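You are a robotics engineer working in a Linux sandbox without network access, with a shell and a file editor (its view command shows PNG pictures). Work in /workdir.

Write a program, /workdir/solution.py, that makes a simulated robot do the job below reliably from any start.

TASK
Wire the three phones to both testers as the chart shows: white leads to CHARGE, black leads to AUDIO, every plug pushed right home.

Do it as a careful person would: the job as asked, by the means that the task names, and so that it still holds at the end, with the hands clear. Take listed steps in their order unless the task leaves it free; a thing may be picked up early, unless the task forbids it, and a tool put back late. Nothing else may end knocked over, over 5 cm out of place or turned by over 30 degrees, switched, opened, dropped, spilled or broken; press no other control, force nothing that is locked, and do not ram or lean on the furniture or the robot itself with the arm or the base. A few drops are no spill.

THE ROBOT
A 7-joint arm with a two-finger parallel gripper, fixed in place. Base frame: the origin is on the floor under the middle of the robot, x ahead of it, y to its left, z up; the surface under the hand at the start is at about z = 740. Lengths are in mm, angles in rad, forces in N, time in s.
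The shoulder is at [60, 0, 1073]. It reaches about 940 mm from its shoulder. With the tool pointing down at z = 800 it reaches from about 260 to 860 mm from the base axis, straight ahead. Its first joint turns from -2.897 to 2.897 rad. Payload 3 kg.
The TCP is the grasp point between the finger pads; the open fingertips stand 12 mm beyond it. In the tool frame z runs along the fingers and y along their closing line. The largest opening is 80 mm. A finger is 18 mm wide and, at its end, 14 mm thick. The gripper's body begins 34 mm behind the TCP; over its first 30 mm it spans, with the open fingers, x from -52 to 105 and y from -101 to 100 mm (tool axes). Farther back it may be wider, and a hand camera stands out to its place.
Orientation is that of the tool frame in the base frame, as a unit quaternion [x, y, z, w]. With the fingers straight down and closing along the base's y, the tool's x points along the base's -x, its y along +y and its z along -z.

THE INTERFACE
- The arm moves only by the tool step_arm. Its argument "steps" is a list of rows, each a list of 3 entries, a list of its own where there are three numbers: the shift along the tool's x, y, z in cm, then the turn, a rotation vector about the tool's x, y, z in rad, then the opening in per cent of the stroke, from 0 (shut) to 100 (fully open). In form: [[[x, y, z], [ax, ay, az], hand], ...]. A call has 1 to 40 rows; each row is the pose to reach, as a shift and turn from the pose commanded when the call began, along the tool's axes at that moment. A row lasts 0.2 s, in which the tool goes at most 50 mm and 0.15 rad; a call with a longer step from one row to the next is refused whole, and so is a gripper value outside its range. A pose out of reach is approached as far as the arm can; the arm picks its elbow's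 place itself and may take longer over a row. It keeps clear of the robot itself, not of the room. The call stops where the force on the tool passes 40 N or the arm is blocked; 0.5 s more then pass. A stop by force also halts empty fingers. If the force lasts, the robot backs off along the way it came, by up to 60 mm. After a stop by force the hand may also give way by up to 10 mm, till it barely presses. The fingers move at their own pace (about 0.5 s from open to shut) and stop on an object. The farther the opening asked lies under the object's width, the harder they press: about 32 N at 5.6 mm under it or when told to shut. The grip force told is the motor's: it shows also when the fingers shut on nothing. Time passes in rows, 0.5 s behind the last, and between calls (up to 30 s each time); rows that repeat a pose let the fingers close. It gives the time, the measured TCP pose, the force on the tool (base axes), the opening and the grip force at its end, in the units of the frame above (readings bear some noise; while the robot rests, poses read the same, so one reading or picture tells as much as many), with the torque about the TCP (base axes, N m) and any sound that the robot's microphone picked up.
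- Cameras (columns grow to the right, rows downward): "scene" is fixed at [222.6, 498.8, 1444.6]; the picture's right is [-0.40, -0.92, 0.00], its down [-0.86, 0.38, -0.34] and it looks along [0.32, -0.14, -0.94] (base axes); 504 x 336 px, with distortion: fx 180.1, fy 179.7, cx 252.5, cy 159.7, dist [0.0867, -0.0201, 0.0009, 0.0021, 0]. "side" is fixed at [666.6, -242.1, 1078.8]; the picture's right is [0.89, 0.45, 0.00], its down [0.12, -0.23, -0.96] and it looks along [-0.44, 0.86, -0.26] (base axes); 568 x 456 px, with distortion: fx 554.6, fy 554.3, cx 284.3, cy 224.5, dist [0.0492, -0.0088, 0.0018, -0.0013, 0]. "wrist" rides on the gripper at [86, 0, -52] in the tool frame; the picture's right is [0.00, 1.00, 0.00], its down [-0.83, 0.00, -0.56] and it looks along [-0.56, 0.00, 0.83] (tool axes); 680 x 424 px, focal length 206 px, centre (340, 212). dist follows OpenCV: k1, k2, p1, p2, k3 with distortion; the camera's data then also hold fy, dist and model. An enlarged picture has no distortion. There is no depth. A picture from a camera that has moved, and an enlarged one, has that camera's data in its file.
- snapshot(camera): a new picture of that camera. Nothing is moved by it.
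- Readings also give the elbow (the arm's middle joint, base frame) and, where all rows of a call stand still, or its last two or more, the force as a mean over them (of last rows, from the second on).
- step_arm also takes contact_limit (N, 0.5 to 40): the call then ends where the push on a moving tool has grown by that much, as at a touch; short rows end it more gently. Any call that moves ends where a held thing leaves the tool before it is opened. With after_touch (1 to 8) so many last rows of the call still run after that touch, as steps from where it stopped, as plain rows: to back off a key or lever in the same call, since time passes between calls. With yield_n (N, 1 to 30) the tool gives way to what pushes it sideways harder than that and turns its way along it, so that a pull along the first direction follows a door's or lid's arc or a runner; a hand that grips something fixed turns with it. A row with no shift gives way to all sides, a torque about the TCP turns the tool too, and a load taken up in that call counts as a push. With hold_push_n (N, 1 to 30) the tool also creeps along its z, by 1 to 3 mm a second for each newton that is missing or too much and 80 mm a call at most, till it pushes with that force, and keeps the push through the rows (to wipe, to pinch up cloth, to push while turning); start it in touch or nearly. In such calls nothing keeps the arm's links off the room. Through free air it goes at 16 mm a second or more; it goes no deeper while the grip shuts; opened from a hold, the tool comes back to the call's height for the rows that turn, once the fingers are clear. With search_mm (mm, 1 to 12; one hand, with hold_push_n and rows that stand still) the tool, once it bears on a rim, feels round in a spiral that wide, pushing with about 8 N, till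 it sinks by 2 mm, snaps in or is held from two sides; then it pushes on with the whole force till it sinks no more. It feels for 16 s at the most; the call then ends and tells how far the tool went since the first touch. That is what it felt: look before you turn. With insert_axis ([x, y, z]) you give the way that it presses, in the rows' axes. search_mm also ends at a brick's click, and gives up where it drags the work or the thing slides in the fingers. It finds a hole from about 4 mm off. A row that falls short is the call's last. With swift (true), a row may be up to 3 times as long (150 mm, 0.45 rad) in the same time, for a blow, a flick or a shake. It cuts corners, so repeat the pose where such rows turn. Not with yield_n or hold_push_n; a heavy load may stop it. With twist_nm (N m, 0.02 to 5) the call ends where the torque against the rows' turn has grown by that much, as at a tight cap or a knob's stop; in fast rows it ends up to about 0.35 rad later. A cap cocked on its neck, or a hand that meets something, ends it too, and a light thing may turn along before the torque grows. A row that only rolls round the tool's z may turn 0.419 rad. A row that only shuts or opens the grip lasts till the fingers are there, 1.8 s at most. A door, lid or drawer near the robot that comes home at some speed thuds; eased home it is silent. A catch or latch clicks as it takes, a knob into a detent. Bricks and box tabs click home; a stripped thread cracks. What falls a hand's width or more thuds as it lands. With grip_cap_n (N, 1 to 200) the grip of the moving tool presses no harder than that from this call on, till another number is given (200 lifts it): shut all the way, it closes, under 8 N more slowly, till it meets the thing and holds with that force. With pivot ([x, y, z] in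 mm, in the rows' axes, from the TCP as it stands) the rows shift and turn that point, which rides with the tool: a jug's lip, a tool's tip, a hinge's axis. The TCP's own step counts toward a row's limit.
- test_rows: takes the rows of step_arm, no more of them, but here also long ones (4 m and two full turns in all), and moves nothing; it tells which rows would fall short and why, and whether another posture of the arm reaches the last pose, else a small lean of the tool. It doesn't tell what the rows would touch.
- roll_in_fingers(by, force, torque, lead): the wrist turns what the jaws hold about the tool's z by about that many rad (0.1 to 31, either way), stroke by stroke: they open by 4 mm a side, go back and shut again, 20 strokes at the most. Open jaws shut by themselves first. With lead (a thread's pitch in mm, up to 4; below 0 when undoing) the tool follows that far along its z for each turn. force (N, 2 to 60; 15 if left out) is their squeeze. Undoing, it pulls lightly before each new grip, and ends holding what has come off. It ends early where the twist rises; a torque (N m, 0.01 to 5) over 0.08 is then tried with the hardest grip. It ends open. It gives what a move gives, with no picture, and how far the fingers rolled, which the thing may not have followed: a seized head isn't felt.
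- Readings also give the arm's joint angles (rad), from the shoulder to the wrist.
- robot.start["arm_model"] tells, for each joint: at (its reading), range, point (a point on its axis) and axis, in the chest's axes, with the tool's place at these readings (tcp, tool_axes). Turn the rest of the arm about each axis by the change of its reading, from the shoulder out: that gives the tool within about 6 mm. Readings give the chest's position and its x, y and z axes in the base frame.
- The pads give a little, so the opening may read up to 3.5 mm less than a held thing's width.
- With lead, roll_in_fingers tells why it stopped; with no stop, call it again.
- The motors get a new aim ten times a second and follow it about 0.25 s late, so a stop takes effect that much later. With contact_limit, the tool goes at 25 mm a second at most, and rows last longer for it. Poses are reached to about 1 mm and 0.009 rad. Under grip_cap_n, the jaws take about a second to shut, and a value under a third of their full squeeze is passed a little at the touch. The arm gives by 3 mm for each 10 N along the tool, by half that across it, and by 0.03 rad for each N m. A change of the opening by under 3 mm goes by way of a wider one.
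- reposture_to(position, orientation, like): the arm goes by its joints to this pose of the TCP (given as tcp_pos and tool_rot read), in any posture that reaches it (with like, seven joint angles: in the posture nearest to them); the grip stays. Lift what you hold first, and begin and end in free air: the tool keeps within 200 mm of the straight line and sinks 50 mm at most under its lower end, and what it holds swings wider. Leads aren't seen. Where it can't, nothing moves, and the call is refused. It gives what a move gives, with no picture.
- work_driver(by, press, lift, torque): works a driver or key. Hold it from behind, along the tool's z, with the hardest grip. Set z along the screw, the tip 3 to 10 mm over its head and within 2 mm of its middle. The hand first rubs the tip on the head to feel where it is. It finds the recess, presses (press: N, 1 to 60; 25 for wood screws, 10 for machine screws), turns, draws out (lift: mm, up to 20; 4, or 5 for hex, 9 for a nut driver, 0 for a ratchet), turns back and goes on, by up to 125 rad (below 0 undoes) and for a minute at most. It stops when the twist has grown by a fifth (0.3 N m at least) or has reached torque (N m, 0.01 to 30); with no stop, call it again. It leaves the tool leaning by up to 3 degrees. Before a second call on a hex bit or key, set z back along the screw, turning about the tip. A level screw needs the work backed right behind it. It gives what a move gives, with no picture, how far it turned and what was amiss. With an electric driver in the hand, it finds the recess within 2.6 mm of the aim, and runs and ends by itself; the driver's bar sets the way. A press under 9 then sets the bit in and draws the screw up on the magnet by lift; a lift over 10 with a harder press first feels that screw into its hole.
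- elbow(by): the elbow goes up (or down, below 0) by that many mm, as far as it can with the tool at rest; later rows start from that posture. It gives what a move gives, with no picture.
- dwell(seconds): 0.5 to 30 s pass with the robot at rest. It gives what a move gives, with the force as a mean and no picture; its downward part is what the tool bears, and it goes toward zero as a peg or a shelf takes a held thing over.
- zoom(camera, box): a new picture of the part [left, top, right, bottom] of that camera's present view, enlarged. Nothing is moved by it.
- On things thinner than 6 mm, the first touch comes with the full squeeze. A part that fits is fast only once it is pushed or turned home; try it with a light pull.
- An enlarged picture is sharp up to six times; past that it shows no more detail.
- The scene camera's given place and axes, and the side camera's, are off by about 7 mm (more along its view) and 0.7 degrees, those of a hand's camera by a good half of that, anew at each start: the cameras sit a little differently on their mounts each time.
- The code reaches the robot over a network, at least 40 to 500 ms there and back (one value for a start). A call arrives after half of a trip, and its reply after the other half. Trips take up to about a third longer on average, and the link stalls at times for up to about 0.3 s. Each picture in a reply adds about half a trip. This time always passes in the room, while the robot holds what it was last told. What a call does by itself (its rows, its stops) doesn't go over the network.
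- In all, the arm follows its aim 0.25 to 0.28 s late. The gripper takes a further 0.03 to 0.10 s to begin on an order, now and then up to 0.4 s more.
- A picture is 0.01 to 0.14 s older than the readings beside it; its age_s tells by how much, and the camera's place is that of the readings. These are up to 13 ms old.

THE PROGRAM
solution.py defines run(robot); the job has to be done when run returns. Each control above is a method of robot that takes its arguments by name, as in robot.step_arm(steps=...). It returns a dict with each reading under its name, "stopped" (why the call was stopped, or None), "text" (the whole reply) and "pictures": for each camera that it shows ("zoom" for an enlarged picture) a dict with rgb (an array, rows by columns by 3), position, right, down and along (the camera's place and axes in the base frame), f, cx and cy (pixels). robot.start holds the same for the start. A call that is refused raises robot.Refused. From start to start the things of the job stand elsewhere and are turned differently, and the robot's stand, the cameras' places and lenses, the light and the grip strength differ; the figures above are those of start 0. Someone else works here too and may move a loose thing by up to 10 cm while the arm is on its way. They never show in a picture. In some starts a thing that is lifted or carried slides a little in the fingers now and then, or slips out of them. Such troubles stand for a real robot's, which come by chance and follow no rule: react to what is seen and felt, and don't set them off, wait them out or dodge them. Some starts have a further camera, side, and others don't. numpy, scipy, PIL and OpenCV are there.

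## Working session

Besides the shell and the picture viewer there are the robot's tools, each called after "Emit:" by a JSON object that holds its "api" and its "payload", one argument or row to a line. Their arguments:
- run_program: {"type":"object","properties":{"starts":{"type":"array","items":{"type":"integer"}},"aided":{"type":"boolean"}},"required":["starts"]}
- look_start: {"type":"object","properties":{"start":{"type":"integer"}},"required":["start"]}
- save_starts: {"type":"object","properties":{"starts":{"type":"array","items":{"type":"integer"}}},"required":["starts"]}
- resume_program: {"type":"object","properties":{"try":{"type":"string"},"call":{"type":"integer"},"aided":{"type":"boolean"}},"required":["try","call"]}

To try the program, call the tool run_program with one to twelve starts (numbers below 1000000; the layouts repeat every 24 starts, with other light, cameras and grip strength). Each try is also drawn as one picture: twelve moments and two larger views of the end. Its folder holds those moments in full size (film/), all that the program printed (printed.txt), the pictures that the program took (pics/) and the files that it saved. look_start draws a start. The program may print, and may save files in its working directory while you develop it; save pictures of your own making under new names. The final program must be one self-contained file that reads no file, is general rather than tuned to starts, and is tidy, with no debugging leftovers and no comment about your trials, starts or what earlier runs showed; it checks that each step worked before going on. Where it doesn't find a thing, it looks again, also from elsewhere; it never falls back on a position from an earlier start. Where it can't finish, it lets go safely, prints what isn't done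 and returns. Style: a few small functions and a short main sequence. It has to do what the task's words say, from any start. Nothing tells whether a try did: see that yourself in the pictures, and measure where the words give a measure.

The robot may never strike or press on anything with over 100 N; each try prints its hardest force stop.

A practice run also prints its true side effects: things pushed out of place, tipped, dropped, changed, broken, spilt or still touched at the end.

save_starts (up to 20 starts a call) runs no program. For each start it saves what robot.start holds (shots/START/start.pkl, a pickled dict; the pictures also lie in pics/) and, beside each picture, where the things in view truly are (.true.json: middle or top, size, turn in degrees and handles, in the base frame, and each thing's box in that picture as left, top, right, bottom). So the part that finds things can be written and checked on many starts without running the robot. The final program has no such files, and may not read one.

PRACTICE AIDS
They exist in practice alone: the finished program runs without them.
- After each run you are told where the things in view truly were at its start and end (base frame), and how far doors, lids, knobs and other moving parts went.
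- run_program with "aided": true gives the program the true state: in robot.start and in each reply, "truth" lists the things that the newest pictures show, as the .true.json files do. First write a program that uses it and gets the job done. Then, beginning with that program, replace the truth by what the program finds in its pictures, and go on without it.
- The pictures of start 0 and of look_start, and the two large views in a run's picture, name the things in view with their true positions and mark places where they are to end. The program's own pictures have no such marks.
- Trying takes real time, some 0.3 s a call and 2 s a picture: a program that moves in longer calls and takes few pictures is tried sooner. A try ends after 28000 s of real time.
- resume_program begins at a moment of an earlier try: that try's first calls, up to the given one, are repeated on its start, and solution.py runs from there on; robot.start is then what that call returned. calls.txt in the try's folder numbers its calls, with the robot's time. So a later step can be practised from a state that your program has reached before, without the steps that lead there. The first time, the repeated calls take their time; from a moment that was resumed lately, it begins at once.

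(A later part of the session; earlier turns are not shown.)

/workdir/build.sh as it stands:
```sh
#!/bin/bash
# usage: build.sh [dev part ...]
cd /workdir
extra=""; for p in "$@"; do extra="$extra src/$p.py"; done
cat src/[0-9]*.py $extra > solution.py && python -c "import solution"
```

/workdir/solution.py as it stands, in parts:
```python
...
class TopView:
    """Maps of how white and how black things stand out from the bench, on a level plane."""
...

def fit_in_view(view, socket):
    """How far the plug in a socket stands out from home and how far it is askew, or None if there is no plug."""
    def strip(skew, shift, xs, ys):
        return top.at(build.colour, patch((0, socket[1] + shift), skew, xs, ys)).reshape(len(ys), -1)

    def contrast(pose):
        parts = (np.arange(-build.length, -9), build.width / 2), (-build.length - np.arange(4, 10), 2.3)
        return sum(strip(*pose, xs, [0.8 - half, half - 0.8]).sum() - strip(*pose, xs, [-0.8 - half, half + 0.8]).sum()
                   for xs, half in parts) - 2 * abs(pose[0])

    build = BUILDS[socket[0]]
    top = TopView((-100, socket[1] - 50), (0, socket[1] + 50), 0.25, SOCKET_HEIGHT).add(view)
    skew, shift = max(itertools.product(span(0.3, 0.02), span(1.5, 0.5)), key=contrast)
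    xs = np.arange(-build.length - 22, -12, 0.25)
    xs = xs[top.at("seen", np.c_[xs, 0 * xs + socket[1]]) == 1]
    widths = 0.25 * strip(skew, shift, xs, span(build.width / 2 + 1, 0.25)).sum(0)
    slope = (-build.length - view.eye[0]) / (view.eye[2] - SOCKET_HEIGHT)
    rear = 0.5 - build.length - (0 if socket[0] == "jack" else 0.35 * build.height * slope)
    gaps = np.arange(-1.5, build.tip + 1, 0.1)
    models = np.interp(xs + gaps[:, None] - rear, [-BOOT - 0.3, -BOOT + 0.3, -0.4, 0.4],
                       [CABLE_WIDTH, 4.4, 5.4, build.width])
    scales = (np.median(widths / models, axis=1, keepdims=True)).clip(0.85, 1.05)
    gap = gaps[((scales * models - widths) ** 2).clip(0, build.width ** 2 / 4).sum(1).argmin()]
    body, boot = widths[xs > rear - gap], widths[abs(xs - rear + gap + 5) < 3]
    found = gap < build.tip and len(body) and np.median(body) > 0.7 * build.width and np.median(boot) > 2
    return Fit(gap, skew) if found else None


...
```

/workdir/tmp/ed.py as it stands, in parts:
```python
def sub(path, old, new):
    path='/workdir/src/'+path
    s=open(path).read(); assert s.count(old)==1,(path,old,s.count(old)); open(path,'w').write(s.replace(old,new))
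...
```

View /tmp/a.png

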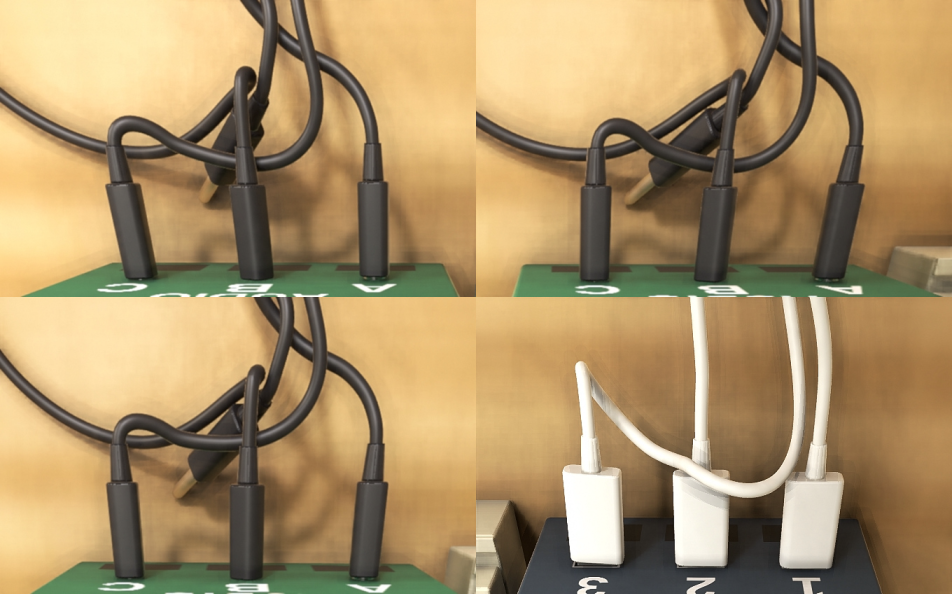

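```bash
cd /workdir/tmp && python - <<'E'
from ed import *
sub(W,'''def fit_in_view(view, socket):
''','''class SocketView(TopView):
    """The map of a close view of a socket. Plugs and shadows crowd it, so one colour stands for all the bench."""

    def ground(self, rgb, shown):
        return np.broadcast_to(np.median(rgb[shown], axis=0), rgb.shape)


def fit_in_view(view, socket):
''')
sub(W,'top = TopView((-100, socket[1] - 50)','top = SocketView((-100, socket[1] - 50)')
E
cd /workdir && ./build.sh && awk 'length>120' solution.py | wc -l && wc -l solution.py && cat src/20_rig.py && python tmp/smoke.py 1 2 2>&1 | tail -5
```

```text
0
1378 solution.py
# ---------------------------------------------------------------- the rig and its chart

def colours(rgb):
    r, g, b = cv2.split(cv2.GaussianBlur(rgb, (0, 0), 0.8).astype(np.float32) + 6)
    return {"green": ramp(g / np.maximum(r, b), 1.05, 1.25),
            "navy": ramp(b / r, 0.7, 0.85) * ramp(g / b, 1.25, 1.1) * ramp(g, 140, 100),
            "phone": ramp(r / g, 2.0, 2.6) * ramp(b / g, 0.6, 0.8) + ramp(b / r, 1.3, 1.7)
                     + ramp(g / b, 2.4, 3.2) * ramp(g / r, 0.68, 0.76),
            "wood": ramp(r / b, 1.5, 1.9) * ramp(r / g, 2.0, 1.8) * ramp(r / g, 1.1, 1.2)}


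def match_rig(view, xs, ys, yaws, z):
    """(score, origin, yaw) of the rig's pose whose coloured parts fit the view best."""
    maps = colours(view.rgb)
    tester = np.vstack([grid([4, 33, 70, 112], [-48, 48], [70]), grid([75, 112], [0], [70]),
                        grid([0], [-48, 48], [6, 45]), grid([0], [0], [26])])
    phone = np.vstack([grid([0], [-25, -12, 14], [38]), grid([86, 104], [-18, 18], [43])])
    marks = [("green", tester - TESTER_Y * Y, 0.35), ("navy", tester + TESTER_Y * Y, 0.2),
             ("phone", np.vstack([phone + k * PHONE_PITCH * Y for k in (-1, 0, 1)]), 0.35),
             ("wood", grid([-15], np.arange(-240, 241, 60), [0]), 0.1)]
    origins, found = grid(xs, ys, [z]), []
    for yaw in yaws:
        score = np.prod([(0.02 + view.sample(origins[:, None] + points @ turn(Z, yaw).T, maps[name],
                                             cv2.BORDER_CONSTANT).mean(1)) ** weight
                         for name, points, weight in marks], axis=0)
        found.append((score.max(), origins[score.argmax()], yaw))
    return max(found, key=lambda f: f[0])


def locate_rig(view, z):
    wide = np.arange(-480, 481, 12)
    facing = bearing_of(view.axes[:, 2])
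    x, y, _ = view.eye + turn(Z, facing) @ (330 * X)
    _, (x, y, _), yaw = match_rig(view, x + wide, y + wide, facing + np.radians(np.arange(-70, 71, 5)), z)
    near = np.arange(-21, 22, 3)
    return match_rig(view, x + near, y + near, yaw + np.radians(np.arange(-5, 5.1, 0.5)), z)


def swing_to(hand, bearing, radius, height):
    """Go on an arc round the robot, facing outward."""
    now = bearing_of(hand.pos - hand.shoulder)
    arc = [np.array([hand.shoulder[0] + radius * np.cos(a), hand.shoulder[1] + radius * np.sin(a), height])
           for a in np.linspace(now, bearing, 2 + int(abs(bearing - now) / 0.3))]
    hand.go(*arc[:-1], (arc[-1], tool_axes(bearing)), opening=80, rest=2)


def find_rig(hand):
    """Set the hand's frame on the rig, roughly: look from before it until the estimate settles."""
    first = bearing_of(hand.pos - hand.shoulder)
    for bearing in (0.6 * first, 0.0, 0.8, -0.8, 1.5, -1.5):
        swing_to(hand, bearing, 420, BENCH_HEIGHT + 320)
        score, origin, yaw = locate_rig(hand.look(), BENCH_HEIGHT)
        for _ in range(4):
            if score < 0.25:
                break
            hand.set_frame(origin, yaw)
            hand.go((np.array([-130.0, 0, 260]), tool_axes(0, 0.15)), rest=2)
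            score, shift, more = locate_rig(hand.look(), 0)
            origin, yaw = hand.origin + hand.axes @ shift, yaw + more
            if score > 0.5 and np.linalg.norm(shift) < 25 and abs(more) < 0.08:
                hand.set_frame(origin, yaw)
                return
        hand.set_frame(np.zeros(3), 0)
    raise Trouble("the rig was not found")


def peak(scores, row, col):
    """The place of a maximum, to a fraction of a cell."""
    def offset(a, b, c):
        return 0.5 * (a - c) / min(a - 2 * b + c, -1e-9)
    if not (0 < row < scores.shape[0] - 1 and 0 < col < scores.shape[1] - 1):
        return np.array([row, col], float)
    return np.array([row + offset(*scores[row - 1:row + 2, col]), col + offset(*scores[row, col - 1:col + 2])])


def spot_sockets(view, reach, cell=0.2):
    """[(socket, pixel)] of the pale socket rims, sought up to `reach` from where they should be."""
    pale, scores = view.rgb.min(2).astype(np.float32), {}
    for socket in SOCKETS:
        if view.shows(mouth(socket), 25):
            w, h = np.divide(SOCKET_RIM[socket[0]], 2)
            u, v = np.meshgrid(span(w + 1.2, cell), span(h + 1.2, cell))
            out = np.hypot(u, v) - w if socket[0] == "jack" else np.maximum(abs(u) - w, abs(v) - h)
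            rim = np.exp(-((out + 0.3) / 0.45) ** 2).astype(np.float32)
            face = sheet(mouth(socket), Y, Z, span(u.max() + reach, cell), span(v.max() + reach, cell))
            scores[socket] = cv2.matchTemplate(view.sample(face, pale), rim, cv2.TM_CCOEFF_NORMED)
    if not scores:
        return []
    together = sum(ndimage.maximum_filter(s, 7).clip(0) ** 2 for s in scores.values())
    row, col = np.unravel_index(ndimage.gaussian_filter(together, 2).argmax(), together.shape)
    rows, cols = np.indices(together.shape)
    found = []
    for socket, score in scores.items():
        best = np.unravel_index(np.where(np.hypot(rows - row, cols - col) < 9, score, -1).argmax(), score.shape)
        if score[best] > 0.55:
            dz, dy = (peak(score, *best) - score.shape[0] // 2) * cell
            found.append((socket, view.project(mouth(socket) + dy * Y + dz * Z)))
    return found


def fit_rig(hand, views, reach):
    """Fit the rig's pose and the camera's mount to the sockets in the views; the errors in mm."""
    spots = [spot_sockets(view, reach) for view in views]
    origin, yaw = hand.origin, bearing_of(hand.axes[:, 0])

    def errors(p):
        out = []
        for view, found in zip(views, spots):
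            view.place(p[3:], origin + lifted(p, 0), turn(Z, yaw + p[2]))
            out += [(view.project(mouth(s)) - pixel) * np.linalg.norm(mouth(s) - view.eye) / view.f
                    for s, pixel in found]
        return np.concatenate(out + [p[3:6] * 0.01, p[6:] * 8])

    fit = least_squares(errors, np.r_[np.zeros(3), hand.mount], loss="cauchy", f_scale=reach / 10,
                        x_scale=[1, 1, 0.005, 1, 1, 1, 0.005, 0.005, 0.005])
    hand.mount = fit.x[3:]
    hand.set_frame(origin + lifted(fit.x, 0), yaw + fit.x[2])
    return np.linalg.norm(errors(fit.x)[:-6].reshape(-1, 2), axis=1)


def calibrate(hand):
    """Find the rig exactly, and the camera's true mount with it; gives the views taken."""
    stands = ((198, 0, 0.3, 70, 50), (190, 0.6, 0.1, 75, 55), (50, -0.5, -0.1, 65, 70),
              (-50, 0.55, -0.15, 65, 70), (-190, -0.55, 0, 75, 55), (-198, 0, 0.25, 70, 50))
    views = []
    for extra in (0, 15, 30):
        for y, heading, lean, back, up in stands:
            target = np.array([0, y, SOCKET_HEIGHT])
            pos = target + turn(Z, heading) @ [-back - extra, 0, up + extra]
            hand.go((pos, tool_axes(heading, lean)), opening=80, rest=3)
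            views.append(hand.look(target, 3))
        for reach in (14, 7, 4, 2):
            errors = fit_rig(hand, views, reach)
        if (errors < 0.4).sum() >= max(15, 0.75 * len(errors)):
            return views
    raise Trouble("the sockets could not be measured")


def glyph(view, points):
    """The pale character in the middle of a patch, cut out and brought to one size."""
    _, ink = cv2.threshold(view.sample(points, view.rgb.min(2)), 0, 1, cv2.THRESH_BINARY | cv2.THRESH_OTSU)
    count, labels, stats, middles = cv2.connectedComponentsWithStats(ink)
    off_middle = np.linalg.norm(middles - np.divide(ink.shape[::-1], 2), axis=1) / ink.shape[0]
    k = max(range(1, count), key=lambda i: stats[i, 4] * (off_middle[i] < 0.25), default=0)
    left, top, w, h, _ = stats[k]
    cut = cv2.resize((labels == k)[top:top + h, left:left + w].astype(np.float32), (24, 32))
    cut = cv2.GaussianBlur(cut, (0, 0), 1.2).ravel()
    return unit(cut - cut.mean())


def best_order(scores):
    """For each row of a square table its column, and how clearly that beats the next best order."""
    ranked = sorted((sum(scores[i][j] for i, j in enumerate(order)), order)
                    for order in itertools.permutations(range(len(scores))))
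    return ranked[-1][1], ranked[-1][0] - ranked[-2][0]


def label(views, socket):
    """The character above a tester's socket, from the view that faces it best."""
    at = mouth(socket) + 14.5 * Z
    view = max(views, key=lambda v: (v.shows(at, 45), unit(at - v.eye)[0]))
    return glyph(view, sheet(at, -Y, -Z, np.arange(-10, 10, 0.2), np.arange(-8, 8, 0.2)))


def read_chart(hand, views):
    """The six links, each a pair (tester socket, phone socket)."""
    up = turn(Y, CHART_LEAN) @ Z
    board, middle = sheet(CHART_FOOT * X, -Y, up, np.arange(-130, 131), np.arange(260, 50, -1)), 0.0
    cases = [sheet([0, y, 38], Y, Z, [-32, -18, -12, 12, 22], [-2, 0, 2]) for _, y in PHONE_USB]
    for back, height in ((160, 230), (190, 210), (130, 260), (160, 230)):
        hand.travel(np.array([-back, middle, height]), tool_axes(0, 0.25), 80)
        view = hand.look(np.array([130, middle, 95]), 2.4)
        r, g, b = cv2.split(view.rgb.astype(np.float32))
        tints = [(r - g).clip(0), (b - r).clip(0), (g - b).clip(0)]  # red, blue, yellow
        cells = [cv2.blur(view.sample(board, tint), (96, 36), borderType=cv2.BORDER_CONSTANT) for tint in tints]
        rows = [board[np.unravel_index(cell.argmax(), cell.shape)] for cell in cells]
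        middle = np.median(rows, axis=0)[1]
        phones, sure = best_order([[view.sample(case, tint).mean() / 50 for case in cases] for tint in tints])
        links = []
        for side, tester, phone in ((1, CHARGE, PHONE_USB), (-1, AUDIO, PHONE_JACK)):
            printed = [glyph(view, sheet(row + side * CHART_COLUMN * Y, -Y, -up, np.arange(-20, 20, 0.4),
                                         np.arange(-17, 17, 0.4))) for row in rows]
            order, margin = best_order(np.array(printed) @ np.array([label(views, s) for s in tester]).T)
            links += [(tester[i], phone[j]) for i, j in zip(order, phones)]
            sure = min(sure, margin)
        if sure > 0.2 and np.diff(sorted(row[2] for row in rows)).min() > 25:
            return links
    raise Trouble("the chart could not be read")


these sockets are still empty: [('wide', 230.0), ('wide', 198.0), ('wide', 166.0), ('slim', 89.0), ('slim', 3.0), ('slim', -83.0), ('jack', 62.0), ('jack', -24.0), ('jack', -110.0), ('jack', -166.0), ('jack', -198.0), ('jack', -230.0)]
```

```bash
cd /workdir && rm -rf src_v13 && cp -r src src_v13 && cp solution.py solution_v13.py && grep -n "_log\|pickle\|open(" solution.py
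```

```text
(no output)
```

Emit:
{"api": "run_program", "payload": {
  "starts": [315,316,317,318,319,322,324,326,330,331,333,334]
}}

```text
start 315: the program ran to its end; ended at 864 s after 502 calls; force stops 0; side effects: none; picture: runs/031_start315/film.png
truly, at the start (base frame, mm): white usb lead middle [72.0, 706.0, 742.0]; wide white plug middle [191.0, 752.0, 744.0], turned -78.0 degrees; slim white plug middle [199.0, 711.0, 743.0], turned -78.0 degrees; white usb lead middle [167.0, 593.0, 742.0]; wide white plug middle [242.0, 695.0, 744.0], turned -46.0 degrees; slim white plug middle [272.0, 666.0, 743.0], turned -46.0 degrees; white usb lead middle [238.0, 546.0, 742.0]; wide white plug middle [315.0, 647.0, 744.0], turned -47.0 degrees; slim white plug middle [343.0, 616.0, 743.0], turned -47.0 degrees; black audio lead middle [299.0, 456.0, 743.0]; black plug middle [364.0, 566.0, 744.0], turned -47.0 degrees; black plug middle [395.0, 545.0, 744.0], turned -43.0 degrees; black audio lead middle [316.0, 433.0, 744.0]; black plug middle [425.0, 504.0, 744.0], turned -64.0 degrees; black plug middle [441.0, 466.0, 744.0], turned -63.0 degrees; black audio lead middle [325.0, 358.0, 742.0]
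truly, at the end (base frame, mm): white usb lead middle [241.0, 625.0, 757.0]; wide white plug middle [235.0, 787.0, 775.0], turned -45.0 degrees; slim white plug middle [397.0, 627.0, 775.0], turned -45.0 degrees; white usb lead middle [286.0, 595.0, 758.0]; wide white plug middle [258.0, 765.0, 775.0], turned -45.0 degrees; slim white plug middle [458.0, 566.0, 775.0], turned -45.0 degrees; white usb lead middle [220.0, 630.0, 754.0]; wide white plug middle [281.0, 742.0, 775.0], turned -45.0 degrees; slim white plug middle [335.0, 688.0, 775.0], turned -45.0 degrees; black audio lead middle [417.0, 485.0, 762.0]; black plug middle [418.0, 609.0, 775.0], turned -44.0 degrees; black plug middle [563.0, 465.0, 775.0], turned -45.0 degrees; black audio lead middle [418.0, 461.0, 756.0]; black plug middle [480.0, 549.0, 775.0], turned -43.0 degrees; black plug middle [518.0, 510.0, 775.0], turned -45.0 degrees; black audio lead middle [403.0, 515.0, 762.0]
All twelve plugs are home.

start 316: the program ran to its end; ended at 757 s after 474 calls; force stops 1, the hardest at 40 N; side effects: none; picture: runs/031_start316/film.png
truly, at the start (base frame, mm): white usb lead middle [70.0, 682.0, 742.0]; wide white plug middle [167.0, 764.0, 744.0], turned -59.0 degrees; slim white plug middle [189.0, 728.0, 743.0], turned -59.0 degrees; white usb lead middle [160.0, 572.0, 742.0]; wide white plug middle [263.0, 646.0, 744.0], turned -64.0 degrees; slim white plug middle [282.0, 608.0, 743.0], turned -64.0 degrees; white usb lead middle [232.0, 439.0, 742.0]; wide white plug middle [295.0, 549.0, 744.0], turned -39.0 degrees; slim white plug middle [327.0, 522.0, 743.0], turned -39.0 degrees; black audio lead middle [284.0, 386.0, 742.0]; black plug middle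 [366.0, 488.0, 744.0], turned -48.0 degrees; black plug middle [394.0, 456.0, 744.0], turned -48.0 degrees; black audio lead middle [365.0, 321.0, 742.0]; black plug middle [419.0, 439.0, 744.0], turned -34.0 degrees; black plug middle [454.0, 416.0, 744.0], turned -34.0 degrees; black audio lead middle [403.0, 241.0, 742.0]
truly, at the end (base frame, mm): white usb lead middle [311.0, 548.0, 766.0]; wide white plug middle [258.0, 694.0, 775.0], turned -45.0 degrees; slim white plug middle [457.0, 496.0, 776.0], turned -46.0 degrees; white usb lead middle [223.0, 557.0, 753.0]; wide white plug middle [281.0, 671.0, 775.0], turned -44.0 degrees; slim white plug middle [335.0, 618.0, 775.0], turned -45.0 degrees; white usb lead middle [240.0, 555.0, 757.0]; wide white plug middle [236.0, 716.0, 775.0], turned -42.0 degrees; slim white plug middle [396.0, 557.0, 775.0], turned -46.0 degrees; black audio lead middle [391.0, 420.0, 757.0]; black plug middle [417.0, 540.0, 775.0], turned -45.0 degrees; black plug middle [563.0, 394.0, 775.0], turned -45.0 degrees; black audio lead middle [402.0, 383.0, 756.0]; black plug middle [479.0, 478.0, 775.0], turned -43.0 degrees; black plug middle [518.0, 439.0, 775.0], turned -45.0 degrees; black audio lead middle [389.0, 441.0, 761.0]
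Trying again: the fingers shut to 6.0 mm
All twelve plugs are home.

start 317: the program ran to its end; ended at 1229 s after 592 calls; force stops 0; side effects: none; picture: runs/031_start317/film.png
truly, at the start (base frame, mm): white usb lead middle [84.0, 691.0, 742.0]; wide white plug middle [167.0, 787.0, 744.0], turned -50.0 degrees; slim white plug middle [194.0, 755.0, 743.0], turned -50.0 degrees; white usb lead middle [132.0, 601.0, 742.0]; wide white plug middle [238.0, 671.0, 744.0], turned -66.0 degrees; slim white plug middle [255.0, 632.0, 743.0], turned -66.0 degrees; white usb lead middle [212.0, 503.0, 742.0]; wide white plug middle [306.0, 588.0, 744.0], turned -58.0 degrees; slim white plug middle [329.0, 553.0, 743.0], turned -58.0 degrees; black audio lead middle [279.0, 459.0, 742.0]; black plug middle [372.0, 549.0, 744.0], turned -56.0 degrees; black plug middle [396.0, 515.0, 744.0], turned -56.0 degrees; black audio lead middle [339.0, 404.0, 742.0]; black plug middle [441.0, 485.0, 744.0], turned -61.0 degrees; black plug middle [461.0, 448.0, 744.0], turned -61.0 degrees; black audio lead middle [557.0, 389.0, 742.0]
truly, at the end (base frame, mm): white usb lead middle [236.0, 634.0, 758.0]; wide white plug middle [236.0, 788.0, 775.0], turned -45.0 degrees; slim white plug middle [397.0, 627.0, 775.0], turned -45.0 degrees; white usb lead middle [227.0, 623.0, 753.0]; wide white plug middle [281.0, 741.0, 775.0], turned -42.0 degrees; slim white plug middle [336.0, 688.0, 774.0], turned -45.0 degrees; white usb lead middle [284.0, 613.0, 767.0]; wide white plug middle [258.0, 765.0, 775.0], turned -47.0 degrees; slim white plug middle [457.0, 566.0, 773.0], turned -47.0 degrees; black audio lead middle [408.0, 455.0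, 757.0]; black plug middle [418.0, 610.0, 775.0], turned -45.0 degrees; black plug middle [564.0, 465.0, 775.0], turned -45.0 degrees; black audio lead middle [399.0, 453.0, 754.0]; black plug middle [479.0, 550.0, 775.0], turned -45.0 degrees; black plug middle [518.0, 510.0, 775.0], turned -45.0 degrees; black audio lead middle [370.0, 506.0, 758.0]
Trying again: the plug is not where it was
All twelve plugs are home.

start 318: the program ran to its end; ended at 894 s after 545 calls; force stops 0; side effects: none; picture: runs/031_start318/film.png
truly, at the start (base frame, mm): white usb lead middle [117.0, 677.0, 742.0]; wide white plug middle [236.0, 722.0, 744.0], turned -79.0 degrees; slim white plug middle [244.0, 681.0, 743.0], turned -79.0 degrees; white usb lead middle [188.0, 540.0, 742.0]; wide white plug middle [263.0, 643.0, 744.0], turned -46.0 degrees; slim white plug middle [292.0, 613.0, 743.0], turned -46.0 degrees; white usb lead middle [289.0, 477.0, 742.0]; wide white plug middle [356.0, 585.0, 744.0], turned -41.0 degrees; slim white plug middle [387.0, 557.0, 743.0], turned -41.0 degrees; black audio lead middle [363.0, 417.0, 742.0]; black plug middle [425.0, 531.0, 744.0], turned -37.0 degrees; black plug middle [458.0, 506.0, 744.0], turned -37.0 degrees; black audio lead middle [424.0, 348.0, 742.0]; black plug middle [484.0, 463.0, 744.0], turned -37.0 degrees; black plug middle [518.0, 438.0, 744.0], turned -37.0 degrees; black audio lead middle [428.0, 256.0, 742.0]
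truly, at the end (base frame, mm): white usb lead middle [354.0, 548.0, 761.0]; wide white plug middle [294.0, 729.0, 775.0], turned -43.0 degrees; slim white plug middle [497.0, 524.0, 773.0], turned -15.0 degrees; white usb lead middle [259.0, 591.0, 754.0]; wide white plug middle [316.0, 706.0, 775.0], turned -45.0 degrees; slim white plug middle [371.0, 653.0, 775.0], turned -45.0 degrees; white usb lead middle [289.0, 591.0, 758.0]; wide white plug middle [271.0, 752.0, 775.0], turned -45.0 degrees; slim white plug middle [432.0, 592.0, 775.0], turned -45.0 degrees; black audio lead middle [436.0, 456.0, 759.0]; black plug middle [453.0, 575.0, 775.0], turned -45.0 degrees; black plug middle [599.0, 429.0, 775.0], turned -45.0 degrees; black audio lead middle [442.0, 408.0, 754.0]; black plug middle [514.0, 514.0, 774.0], turned -45.0 degrees; black plug middle [553.0, 475.0, 775.0], turned -45.0 degrees; black audio lead middle [408.0, 467.0, 758.0]
Trying again: no plug was found for the empty sockets
Trying again: no plug was found for the empty sockets
All twelve plugs are home.

start 319: the program ran to its end; ended at 853 s after 520 calls; force stops 0; side effects: none; picture: runs/031_start319/film.png
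truly, at the start (base frame, mm): white usb lead middle [126.0, 535.0, 742.0]; wide white plug middle [207.0, 632.0, 744.0], turned -48.0 degrees; slim white plug middle [235.0, 601.0, 743.0], turned -48.0 degrees; white usb lead middle [154.0, 459.0, 742.0]; wide white plug middle [264.0, 523.0, 744.0], turned -71.0 degrees; slim white plug middle [278.0, 483.0, 743.0], turned -71.0 degrees; white usb lead middle [270.0, 382.0, 742.0]; wide white plug middle [364.0, 467.0, 744.0], turned -58.0 degrees; slim white plug middle [387.0, 432.0, 743.0], turned -58.0 degrees; black audio lead middle [380.0, 232.0, 743.0]; black plug middle [398.0, 360.0, 744.0], turned -22.0 degrees; black plug middle [436.0, 349.0, 744.0], turned -21.0 degrees; black audio lead middle [409.0, 229.0, 744.0]; black plug middle [493.0, 327.0, 744.0], turned -46.0 degrees; black plug middle [521.0, 296.0, 744.0], turned -49.0 degrees; black audio lead middle [605.0, 158.0, 742.0]
truly, at the end (base frame, mm): white usb lead middle [336.0, 455.0, 764.0]; wide white plug middle [294.0, 588.0, 775.0], turned -45.0 degrees; slim white plug middle [493.0, 390.0, 775.0], turned -45.0 degrees; white usb lead middle [259.0, 451.0, 753.0]; wide white plug middle [316.0, 565.0, 775.0], turned -45.0 degrees; slim white plug middle [370.0, 511.0, 774.0], turned -49.0 degrees; white usb lead middle [279.0, 450.0, 757.0]; wide white plug middle [271.0, 610.0, 776.0], turned -44.0 degrees; slim white plug middle [432.0, 450.0, 775.0], turned -45.0 degrees; black audio lead middle [443.0, 333.0, 759.0]; black plug middle [454.0, 433.0, 775.0], turned -45.0 degrees; black plug middle [599.0, 288.0, 775.0], turned -45.0 degrees; black audio lead middle [435.0, 345.0, 763.0]; black plug middle [393.0, 494.0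, 775.0], turned 136.0 degrees; black plug middle [576.0, 310.0, 775.0], turned 135.0 degrees; black audio lead middle [478.0, 318.0, 768.0]
All twelve plugs are home.

start 322: the program ran to its end; ended at 664 s after 418 calls; force stops 0; side effects: none; picture: runs/031_start322/film.png
truly, at the start (base frame, mm): white usb lead middle [188.0, 434.0, 743.0]; wide white plug middle [257.0, 540.0, 744.0], turned -35.0 degrees; slim white plug middle [285.0, 515.0, 743.0], turned -40.0 degrees; white usb lead middle [227.0, 497.0, 742.0]; wide white plug middle [278.0, 614.0, 744.0], turned -33.0 degrees; slim white plug middle [313.0, 591.0, 743.0], turned -33.0 degrees; white usb lead middle [276.0, 447.0, 742.0]; wide white plug middle [346.0, 553.0, 744.0], turned -41.0 degrees; slim white plug middle [377.0, 525.0, 743.0], turned -43.0 degrees; black audio lead middle [317.0, 338.0, 742.0]; black plug middle [379.0, 452.0, 744.0], turned -38.0 degrees; black plug middle [413.0, 426.0, 744.0], turned -38.0 degrees; black audio lead middle [393.0, 265.0, 742.0]; black plug middle [475.0, 366.0, 744.0], turned -49.0 degrees; black plug middle [503.0, 334.0, 744.0], turned -49.0 degrees; black audio lead middle [483.0, 221.0, 742.0]
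truly, at the end (base frame, mm): white usb lead middle [273.0, 510.0, 755.0]; wide white plug middle [316.0, 636.0, 776.0], turned -45.0 degrees; slim white plug middle [371.0, 582.0, 775.0], turned -45.0 degrees; white usb lead middle [321.0, 489.0, 759.0]; wide white plug middle [293.0, 659.0, 775.0], turned -45.0 degrees; slim white plug middle [493.0, 460.0, 775.0], turned -45.0 degrees; white usb lead middle [273.0, 522.0, 757.0]; wide white plug middle [271.0, 681.0, 775.0], turned -44.0 degrees; slim white plug middle [431.0, 522.0, 775.0], turned -47.0 degrees; black audio lead middle [407.0, 397.0, 757.0]; black plug middle [393.0, 565.0, 775.0], turned -44.0 degrees; black plug middle [576.0, 381.0, 775.0], turned -45.0 degrees; black audio lead middle [438.0, 343.0, 754.0]; black plug middle [514.0, 444.0, 775.0], turned -44.0 degrees; black plug middle [554.0, 404.0, 775.0], turned -45.0 degrees; black audio lead middle [454.0, 358.0, 760.0]
All twelve plugs are home.

start 324: the program ran to its end; ended at 6454 s after 3569 calls; force stops 1, the hardest at 40 N; side effects: none; picture: runs/031_start324/film.png
truly, at the start (base frame, mm): white usb lead middle [301.0, 462.0, 744.0]; wide white plug middle [360.0, 574.0, 744.0], turned -39.0 degrees; slim white plug middle [393.0, 550.0, 744.0], turned -36.0 degrees; white usb lead middle [343.0, 523.0, 745.0]; wide white plug middle [409.0, 629.0, 744.0], turned -43.0 degrees; slim white plug middle [440.0, 600.0, 743.0], turned -43.0 degrees; white usb lead middle [365.0, 495.0, 743.0]; wide white plug middle [464.0, 575.0, 744.0], turned -61.0 degrees; slim white plug middle [484.0, 538.0, 743.0], turned -58.0 degrees; black audio lead middle [420.0, 385.0, 742.0]; black plug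 middle [507.0, 482.0, 744.0], turned -51.0 degrees; black plug middle [533.0, 449.0, 744.0], turned -51.0 degrees; black audio lead middle [486.0, 334.0, 742.0]; black plug middle [580.0, 423.0, 744.0], turned -56.0 degrees; black plug middle [604.0, 388.0, 744.0], turned -56.0 degrees; black audio lead middle [613.0, 230.0, 742.0]
truly, at the end (base frame, mm): white usb lead middle [369.0, 568.0, 757.0]; wide white plug middle [400.0, 694.0, 774.0], turned -45.0 degrees; slim white plug middle [392.0, 524.0, 748.0], turned -113.0 degrees; white usb lead middle [457.0, 542.0, 766.0]; wide white plug middle [422.0, 671.0, 775.0], turned 135.0 degrees; slim white plug middle [598.0, 496.0, 775.0], turned -49.0 degrees; white usb lead middle [385.0, 572.0, 750.0]; wide white plug middle [377.0, 717.0, 775.0], turned -45.0 degrees; slim white plug middle [537.0, 557.0, 774.0], turned -46.0 degrees; black audio lead middle [532.0, 420.0, 758.0]; black plug middle [559.0, 540.0, 775.0], turned -45.0 degrees; black plug middle [705.0, 394.0, 775.0], turned -45.0 degrees; black audio lead middle [542.0, 383.0, 755.0]; black plug middle [621.0, 478.0, 775.0], turned -44.0 degrees; black plug middle [660.0, 439.0, 775.0], turned -45.0 degrees; black audio lead middle [530.0, 440.0, 761.0]
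o 0.0 mm
Trying again: the plug is not where it was
Trying again: the plug is not where it was
Trying again: the plug cannot be reached
Trying again: the plug is not where it was
Trying again: the plug is not where it was
Trying again: the fingers shut to 0.0 mm
Trying again: the arm fell short (stopped in row 6: the held thing left the tool; the commanded pose is now the measured one)
Trying again: the plug is not where it was
Trying again: the fingers shut to 0.1 mm
Trying again: the lead is caught, or has slipped out
Trying again: the lead is caught, or has slipped out
Trying again: the fingers shut to 0.1 mm
Trying again: the fingers shut to 0.1 mm
Trying again: the fingers shut to 0.0 mm
Trying again: the plug did not go in
Trying again: the plug is not where it was
Trying again: the plug slipped out
Trying again: the fingers shut to 0.1 mm
Trying again: the plug did not go in
Trying again: the fingers shut to 25.7 mm
Trying again: the plug slipped out
Trying again: the plug is not where it was
Trying again: the plug is not where it was
Trying again: the plug is not where it was
Trying again: the plug is not where it was
Trying again: the plug is not where it was
Trying again: the plug is not where it was
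Trying again: the plug is not where it was
Trying again: the fingers shut to 0.1 mm
Trying again: the plug is not where it was
Trying again: the plug is not where it was
Trying again: the plug is not where it was
Trying again: the plug is not where it was
Trying again: the plug is not where it was
Trying again: the plug is not where it was
Trying again: the plug is not where it was
Trying again: the lead is caught, or has slipped out
Trying again: the plug is not where it was
Trying again: the plug is not where it was
Trying again: the plug is not where it was
Trying again: the plug is not where it was
Trying again: the plug is not where it was
Trying again: the plug is not where it was
Trying again: the plug is not where it was
Trying again: the plug is not where it was
Trying again: the plug is not where it was
Trying again: the plug is not where it was
Trying again: the plug is not where it was
Trying again: the plug is not where it was
Trying again: the plug is not where it was
Trying again: the plug is not where it was
Trying again: the plug is not where it was
Trying again: the plug is not where it was
Trying again: the plug is not where it was
Trying again: the plug is not where it was
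Not done: these sockets are still empty: [('slim', 89.0)]

start 326: the program ran to its end; ended at 2278 s after 1369 calls; force stops 2, the hardest at 40 N; side effects: none; picture: runs/031_start326/film.png
truly, at the start (base frame, mm): white usb lead middle [56.0, 513.0, 743.0]; wide white plug middle [99.0, 635.0, 744.0], turned -28.0 degrees; slim white plug middle [132.0, 611.0, 743.0], turned -31.0 degrees; white usb lead middle [83.0, 508.0, 744.0]; wide white plug middle [178.0, 591.0, 744.0], turned -54.0 degrees; slim white plug middle [200.0, 556.0, 743.0], turned -58.0 degrees; white usb lead middle [188.0, 463.0, 742.0]; wide white plug middle [286.0, 543.0, 744.0], turned -60.0 degrees; slim white plug middle [307.0, 507.0, 743.0], turned -60.0 degrees; black audio lead middle [271.0, 368.0, 744.0]; black plug middle [341.0, 476.0, 744.0], turned -42.0 degrees; black plug middle [374.0, 450.0, 744.0], turned -45.0 degrees; black audio lead middle [276.0, 342.0, 743.0]; black plug middle [392.0, 394.0, 744.0], turned -77.0 degrees; black plug middle [407.0, 357.0, 744.0], turned -70.0 degrees; black audio lead middle [512.0, 307.0, 742.0]
truly, at the end (base frame, mm): white usb lead middle [189.0, 551.0, 760.0]; wide white plug middle [245.0, 636.0, 774.0], turned -45.0 degrees; slim white plug middle [301.0, 582.0, 775.0], turned 135.0 degrees; white usb lead middle [242.0, 501.0, 761.0]; wide white plug middle [223.0, 659.0, 774.0], turned -45.0 degrees; slim white plug middle [422.0, 460.0, 775.0], turned -46.0 degrees; white usb lead middle [215.0, 515.0, 759.0]; wide white plug middle [200.0, 681.0, 775.0], turned -45.0 degrees; slim white plug middle [361.0, 521.0, 775.0], turned -45.0 degrees; black audio lead middle [369.0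, 355.0, 752.0]; black plug middle [383.0, 504.0, 775.0], turned -45.0 degrees; black plug middle [528.0, 359.0, 775.0], turned -45.0 degrees; black audio lead middle [363.0, 349.0, 755.0]; black plug middle [444.0, 443.0, 775.0], turned -45.0 degrees; black plug middle [483.0, 404.0, 775.0], turned -45.0 degrees; black audio lead middle [347.0, 398.0, 764.0]
Trying again: the fingers shut to 3.9 mm
Trying again: the fingers shut to 3.6 mm
Trying again: the fingers shut to 25.5 mm
Trying again: the fingers came down on something
Trying again: the fingers shut to 0.3 mm
Trying again: the fingers shut to 0.1 mm
Trying again: the plug slipped out
Trying again: the plug did not go in
Trying again: the fingers shut to 0.2 mm
Trying again: the plug cannot be reached
Trying again: the lead is caught, or has slipped out
Trying again: the fingers shut to 0.0 mm
Trying again: the plug did not go in
All twelve plugs are home.

start 330: the program ran to its end; ended at 906 s after 506 calls; force stops 0; side effects: none; picture: runs/031_start330/film.png
truly, at the start (base frame, mm): white usb lead middle [153.0, 640.0, 742.0]; wide white plug middle [249.0, 724.0, 744.0], turned -59.0 degrees; slim white plug middle [271.0, 688.0, 743.0], turned -59.0 degrees; white usb lead middle [245.0, 475.0, 742.0]; wide white plug middle [328.0, 570.0, 744.0], turned -51.0 degrees; slim white plug middle [355.0, 538.0, 743.0], turned -51.0 degrees; white usb lead middle [299.0, 369.0, 742.0]; wide white plug middle [357.0, 482.0, 744.0], turned -37.0 degrees; slim white plug middle [391.0, 457.0, 743.0], turned -37.0 degrees; black audio lead middle [361.0, 339.0, 742.0]; black plug middle [442.0, 440.0, 744.0], turned -48.0 degrees; black plug middle [470.0, 409.0, 744.0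], turned -48.0 degrees; black audio lead middle [410.0, 250.0, 742.0]; black plug middle [473.0, 365.0, 744.0], turned -38.0 degrees; black plug middle [506.0, 338.0, 744.0], turned -39.0 degrees; black audio lead middle [418.0, 174.0, 743.0]
truly, at the end (base frame, mm): white usb lead middle [384.0, 481.0, 770.0]; wide white plug middle [329.0, 623.0, 775.0], turned -44.0 degrees; slim white plug middle [528.0, 425.0, 775.0], turned -48.0 degrees; white usb lead middle [283.0, 499.0, 754.0]; wide white plug middle [352.0, 600.0, 775.0], turned -45.0 degrees; slim white plug middle [406.0, 547.0, 774.0], turned -46.0 degrees; white usb lead middle [307.0, 492.0, 755.0]; wide white plug middle [306.0, 646.0, 775.0], turned -44.0 degrees; slim white plug middle [467.0, 486.0, 775.0], turned -46.0 degrees; black audio lead middle [471.0, 339.0, 755.0]; black plug middle [489.0, 469.0, 775.0], turned -45.0 degrees; black plug middle [634.0, 323.0, 775.0], turned -45.0 degrees; black audio lead middle [483.0, 302.0, 757.0]; black plug middle [550.0, 408.0, 775.0], turned 143.0 degrees; black plug middle [589.0, 368.0, 775.0], turned -45.0 degrees; black audio lead middle [474.0, 368.0, 760.0]
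All twelve plugs are home.

start 331: the program ran to its end; ended at 4130 s after 2890 calls; force stops 1, the hardest at 40 N; side effects: none; picture: runs/031_start331/film.png
truly, at the start (base frame, mm): white usb lead middle [126.0, 503.0, 742.0]; wide white plug middle [159.0, 626.0, 744.0], turned -24.0 degrees; slim white plug middle [197.0, 609.0, 743.0], turned -24.0 degrees; white usb lead middle [191.0, 451.0, 743.0]; wide white plug middle [230.0, 567.0, 744.0], turned -33.0 degrees; slim white plug middle [267.0, 556.0, 743.0], turned -30.0 degrees; white usb lead middle [217.0, 399.0, 743.0]; wide white plug middle [311.0, 484.0, 744.0], turned -56.0 degrees; slim white plug middle [333.0, 449.0, 743.0], turned -58.0 degrees; black audio lead middle [287.0, 271.0, 743.0]; black plug middle [356.0, 388.0, 744.0], turned -33.0 degrees; black plug middle [368.0, 363.0, 744.0], turned -36.0 degrees; black audio lead middle [331.0, 258.0, 743.0]; black plug middle [432.0, 337.0, 744.0], turned -55.0 degrees; black plug middle [453.0, 307.0, 744.0], turned -64.0 degrees; black audio lead middle [425.0, 173.0, 742.0]
truly, at the end (base frame, mm): white usb lead middle [241.0, 479.0, 762.0]; wide white plug middle [281.0, 601.0, 775.0], turned -45.0 degrees; slim white plug middle [336.0, 547.0, 775.0], turned -46.0 degrees; white usb lead middle [185.0, 540.0, 756.0]; wide white plug middle [258.0, 623.0, 776.0], turned -45.0 degrees; slim white plug middle [290.0, 417.0, 747.0], turned -84.0 degrees; white usb lead middle [242.0, 504.0, 755.0]; wide white plug middle [235.0, 646.0, 775.0], turned -45.0 degrees; slim white plug middle [396.0, 486.0, 775.0], turned -46.0 degrees; black audio lead middle [407.0, 360.0, 760.0]; black plug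 middle [563.0, 323.0, 775.0], turned -45.0 degrees; black plug middle [417.0, 469.0, 775.0], turned -46.0 degrees; black audio lead middle [388.0, 356.0, 752.0]; black plug middle [479.0, 408.0, 775.0], turned -44.0 degrees; black plug middle [518.0, 369.0, 775.0], turned -45.0 degrees; black audio lead middle [391.0, 373.0, 758.0]
is not where it was
Trying again: the fingers shut to 0.3 mm
Trying again: the fingers shut to 0.2 mm
Trying again: the plug is not where it was
Trying again: the plug is not where it was
Trying again: no plug was found for the empty sockets
Trying again: the plug is not where it was
Trying again: the plug is not where it was
Trying again: the fingers shut to 0.1 mm
Trying again: the plug is not where it was
Trying again: the plug is not where it was
Trying again: the fingers shut to 0.2 mm
Trying again: the plug is not where it was
Trying again: the plug is not where it was
Trying again: the plug is not where it was
Trying again: the plug is not where it was
Trying again: the plug is not where it was
Trying again: the plug slipped out
Trying again: the plug is not where it was
Trying again: the plug is not where it was
Trying again: the plug is not where it was
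Trying again: the plug is not where it was
Trying again: the plug is not where it was
Trying again: the plug is not where it was
Trying again: the fingers shut to 0.3 mm
Trying again: the plug is not where it was
Trying again: the plug is not where it was
Trying again: the plug is not where it was
Trying again: the plug is not where it was
Trying again: the lead is caught, or has slipped out
Trying again: the plug is not where it was
Trying again: the plug is not where it was
Trying again: the plug is not where it was
Trying again: the plug is not where it was
Trying again: the plug is not where it was
Trying again: the plug is not where it was
Trying again: no plug was found for the empty sockets
Trying again: the plug slipped out
Trying again: the plug is not where it was
Trying again: the plug is not where it was
Trying again: the plug is not where it was
Trying again: the plug is not where it was
Trying again: the plug cannot be reached
Trying again: no plug was found for the empty sockets
Trying again: the plug is not where it was
Trying again: the plug is not where it was
Trying again: the plug is not where it was
Trying again: the plug is not where it was
Trying again: the plug is not where it was
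Trying again: the plug is not where it was
Trying again: the fingers shut to 0.0 mm
Trying again: the plug is not where it was
Trying again: the plug is not where it was
Trying again: the plug is not where it was
Trying again: the plug is not where it was
Trying again: the plug is not where it was
Trying again: the plug is not where it was
Not done: these sockets are still empty: [('slim', -83.0)]

start 333: the program ran to its end; ended at 759 s after 442 calls; force stops 0; side effects: none; picture: runs/031_start333/film.png
truly, at the start (base frame, mm): white usb lead middle [72.0, 630.0, 742.0]; wide white plug middle [120.0, 748.0, 744.0], turned -32.0 degrees; slim white plug middle [156.0, 726.0, 743.0], turned -32.0 degrees; white usb lead middle [108.0, 571.0, 742.0]; wide white plug middle [176.0, 678.0, 744.0], turned -42.0 degrees; slim white plug middle [207.0, 650.0, 743.0], turned -42.0 degrees; white usb lead middle [175.0, 537.0, 742.0]; wide white plug middle [248.0, 640.0, 744.0], turned -45.0 degrees; slim white plug middle [278.0, 611.0, 743.0], turned -45.0 degrees; black audio lead middle [238.0, 474.0, 744.0]; black plug middle [298.0, 587.0, 744.0], turned -37.0 degrees; black plug middle [331.0, 562.0, 744.0], turned -37.0 degrees; black audio lead middle [192.0, 429.0, 742.0]; black plug middle [288.0, 517.0, 744.0], turned -57.0 degrees; black plug middle [311.0, 481.0, 744.0], turned -57.0 degrees; black audio lead middle [464.0, 302.0, 742.0]
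truly, at the end (base frame, mm): white usb lead middle [211.0, 599.0, 758.0]; wide white plug middle [187.0, 765.0, 774.0], turned -46.0 degrees; slim white plug middle [387.0, 566.0, 775.0], turned -45.0 degrees; white usb lead middle [142.0, 639.0, 754.0]; wide white plug middle [210.0, 742.0, 774.0], turned -45.0 degrees; slim white plug middle [265.0, 688.0, 775.0], turned -45.0 degrees; white usb lead middle [176.0, 625.0, 756.0]; wide white plug middle [165.0, 788.0, 775.0], turned -45.0 degrees; slim white plug middle [325.0, 628.0, 775.0], turned -46.0 degrees; black audio lead middle [307.0, 496.0, 757.0]; black plug middle [287.0, 671.0, 775.0], turned -44.0 degrees; black plug middle [470.0, 487.0, 775.0], turned -45.0 degrees; black audio lead middle [342.0, 443.0, 754.0]; black plug middle [447.0, 510.0, 775.0], turned -45.0 degrees; black plug middle [408.0, 549.0, 775.0], turned -44.0 degrees; black audio lead middle [349.0, 461.0, 760.0]
All twelve plugs are home.

start 334: the program ran to its end; ended at 918 s after 556 calls; force stops 0; side effects: none; picture: runs/031_start334/film.png
truly, at the start (base frame, mm): white usb lead middle [746.0, -158.0, 742.0]; wide white plug middle [870.0, -182.0, 744.0], turned -111.0 degrees; white usb lead middle [565.0, -96.0, 742.0]; wide white plug middle [645.0, -195.0, 744.0], turned -151.0 degrees; slim white plug middle [609.0, -215.0, 743.0], turned -151.0 degrees; white usb lead middle [486.0, -195.0, 742.0]; wide white plug middle [584.0, -276.0, 744.0], turned -139.0 degrees; slim white plug middle [552.0, -304.0, 743.0], turned -139.0 degrees; black audio lead middle [395.0, -278.0, 742.0]; black plug middle [510.0, -343.0, 744.0], turned -127.0 degrees; black plug middle [487.0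, -366.0, 744.0], turned -130.0 degrees; black audio lead middle [372.0, -304.0, 753.0]; black plug middle [455.0, -407.0, 744.0], turned -136.0 degrees; black plug middle [426.0, -414.0, 744.0], turned -137.0 degrees; black audio lead middle [331.0, -475.0, 742.0]; black plug middle [412.0, -577.0, 744.0], turned -150.0 degrees
truly, at the end (base frame, mm): white usb lead middle [588.0, -278.0, 768.0]; wide white plug middle [729.0, -223.0, 775.0], turned -134.0 degrees; slim white plug middle [532.0, -421.0, 775.0], turned -137.0 degrees; white usb lead middle [591.0, -190.0, 752.0]; wide white plug middle [706.0, -246.0, 775.0], turned -135.0 degrees; slim white plug middle [654.0, -299.0, 775.0], turned -137.0 degrees; white usb lead middle [592.0, -203.0, 757.0]; wide white plug middle [752.0, -200.0, 774.0], turned -135.0 degrees; slim white plug middle [592.0, -361.0, 775.0], turned -135.0 degrees; black audio lead middle [433.0, -365.0, 757.0]; black plug middle [575.0, -383.0, 775.0], turned -135.0 degrees; black plug middle [429.0, -528.0, 775.0], turned -135.0 degrees; black audio lead middle [418.0, -364.0, 754.0]; black plug middle [514.0, -443.0, 775.0], turned -135.0 degrees; black plug middle [475.0, -483.0, 775.0], turned -135.0 degrees; black audio lead middle [464.0, -346.0, 767.0]
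All twelve plugs are home.
```

```bash
cd /workdir && for s in 318 324 331; do ls runs/031_start$s; ls runs/031_start$s/pics | wc -l; ls runs/031_start$s/pics | tail -4; done; tail -60 runs/031_start318/calls.txt | cut -c1-170
```

```text
calls.txt
film
film.png
pics
printed.txt
solution.py
322
588_zoom.json
588_zoom.png
595_zoom.json
595_zoom.png
calls.txt
film
film.png
pics
printed.txt
solution.py
2196
997_zoom.json
997_zoom.png
999_zoom.json
999_zoom.png
calls.txt
film
film.png
pics
printed.txt
solution.py
2052
995_zoom.json
995_zoom.png
998_zoom.json
998_zoom.png
486 813.0 s step_arm
487 821.4 s step_arm
488 823.2 s step_arm
489 824.1 s step_arm
490 825.4 s step_arm
491 826.7 s step_arm
492 827.8 s step_arm
493 830.2 s step_arm
494 833.7 s step_arm
495 833.9 s zoom
496 835.3 s step_arm
497 835.5 s zoom
498 837.1 s step_arm
499 837.4 s zoom
500 839.0 s step_arm
501 839.2 s zoom
502 841.1 s step_arm
503 841.2 s zoom
504 843.1 s step_arm
505 843.3 s zoom
506 845.4 s step_arm
507 845.6 s zoom
508 847.5 s step_arm
509 847.6 s zoom
510 849.5 s step_arm
511 849.7 s zoom
512 851.3 s step_arm
513 851.5 s zoom
514 853.1 s step_arm
515 853.3 s zoom
516 854.7 s step_arm
517 854.9 s zoom
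518 857.6 s step_arm
519 859.1 s step_arm
520 860.4 s step_arm
521 861.6 s step_arm
522 863.6 s step_arm
523 865.5 s step_arm
524 865.7 s zoom
525 867.3 s step_arm
526 867.5 s zoom
527 869.1 s step_arm
528 869.3 s zoom
529 871.8 s step_arm
530 873.0 s step_arm
531 874.3 s step_arm
532 875.9 s step_arm
533 877.2 s step_arm
534 878.3 s step_arm
535 880.4 s step_arm
536 882.3 s step_arm
537 882.5 s zoom
538 884.8 s step_arm
539 886.3 s step_arm
540 887.6 s step_arm
541 888.7 s step_arm
542 890.8 s step_arm
543 892.7 s step_arm
544 892.9 s zoom
545 893.9 s step_arm
```

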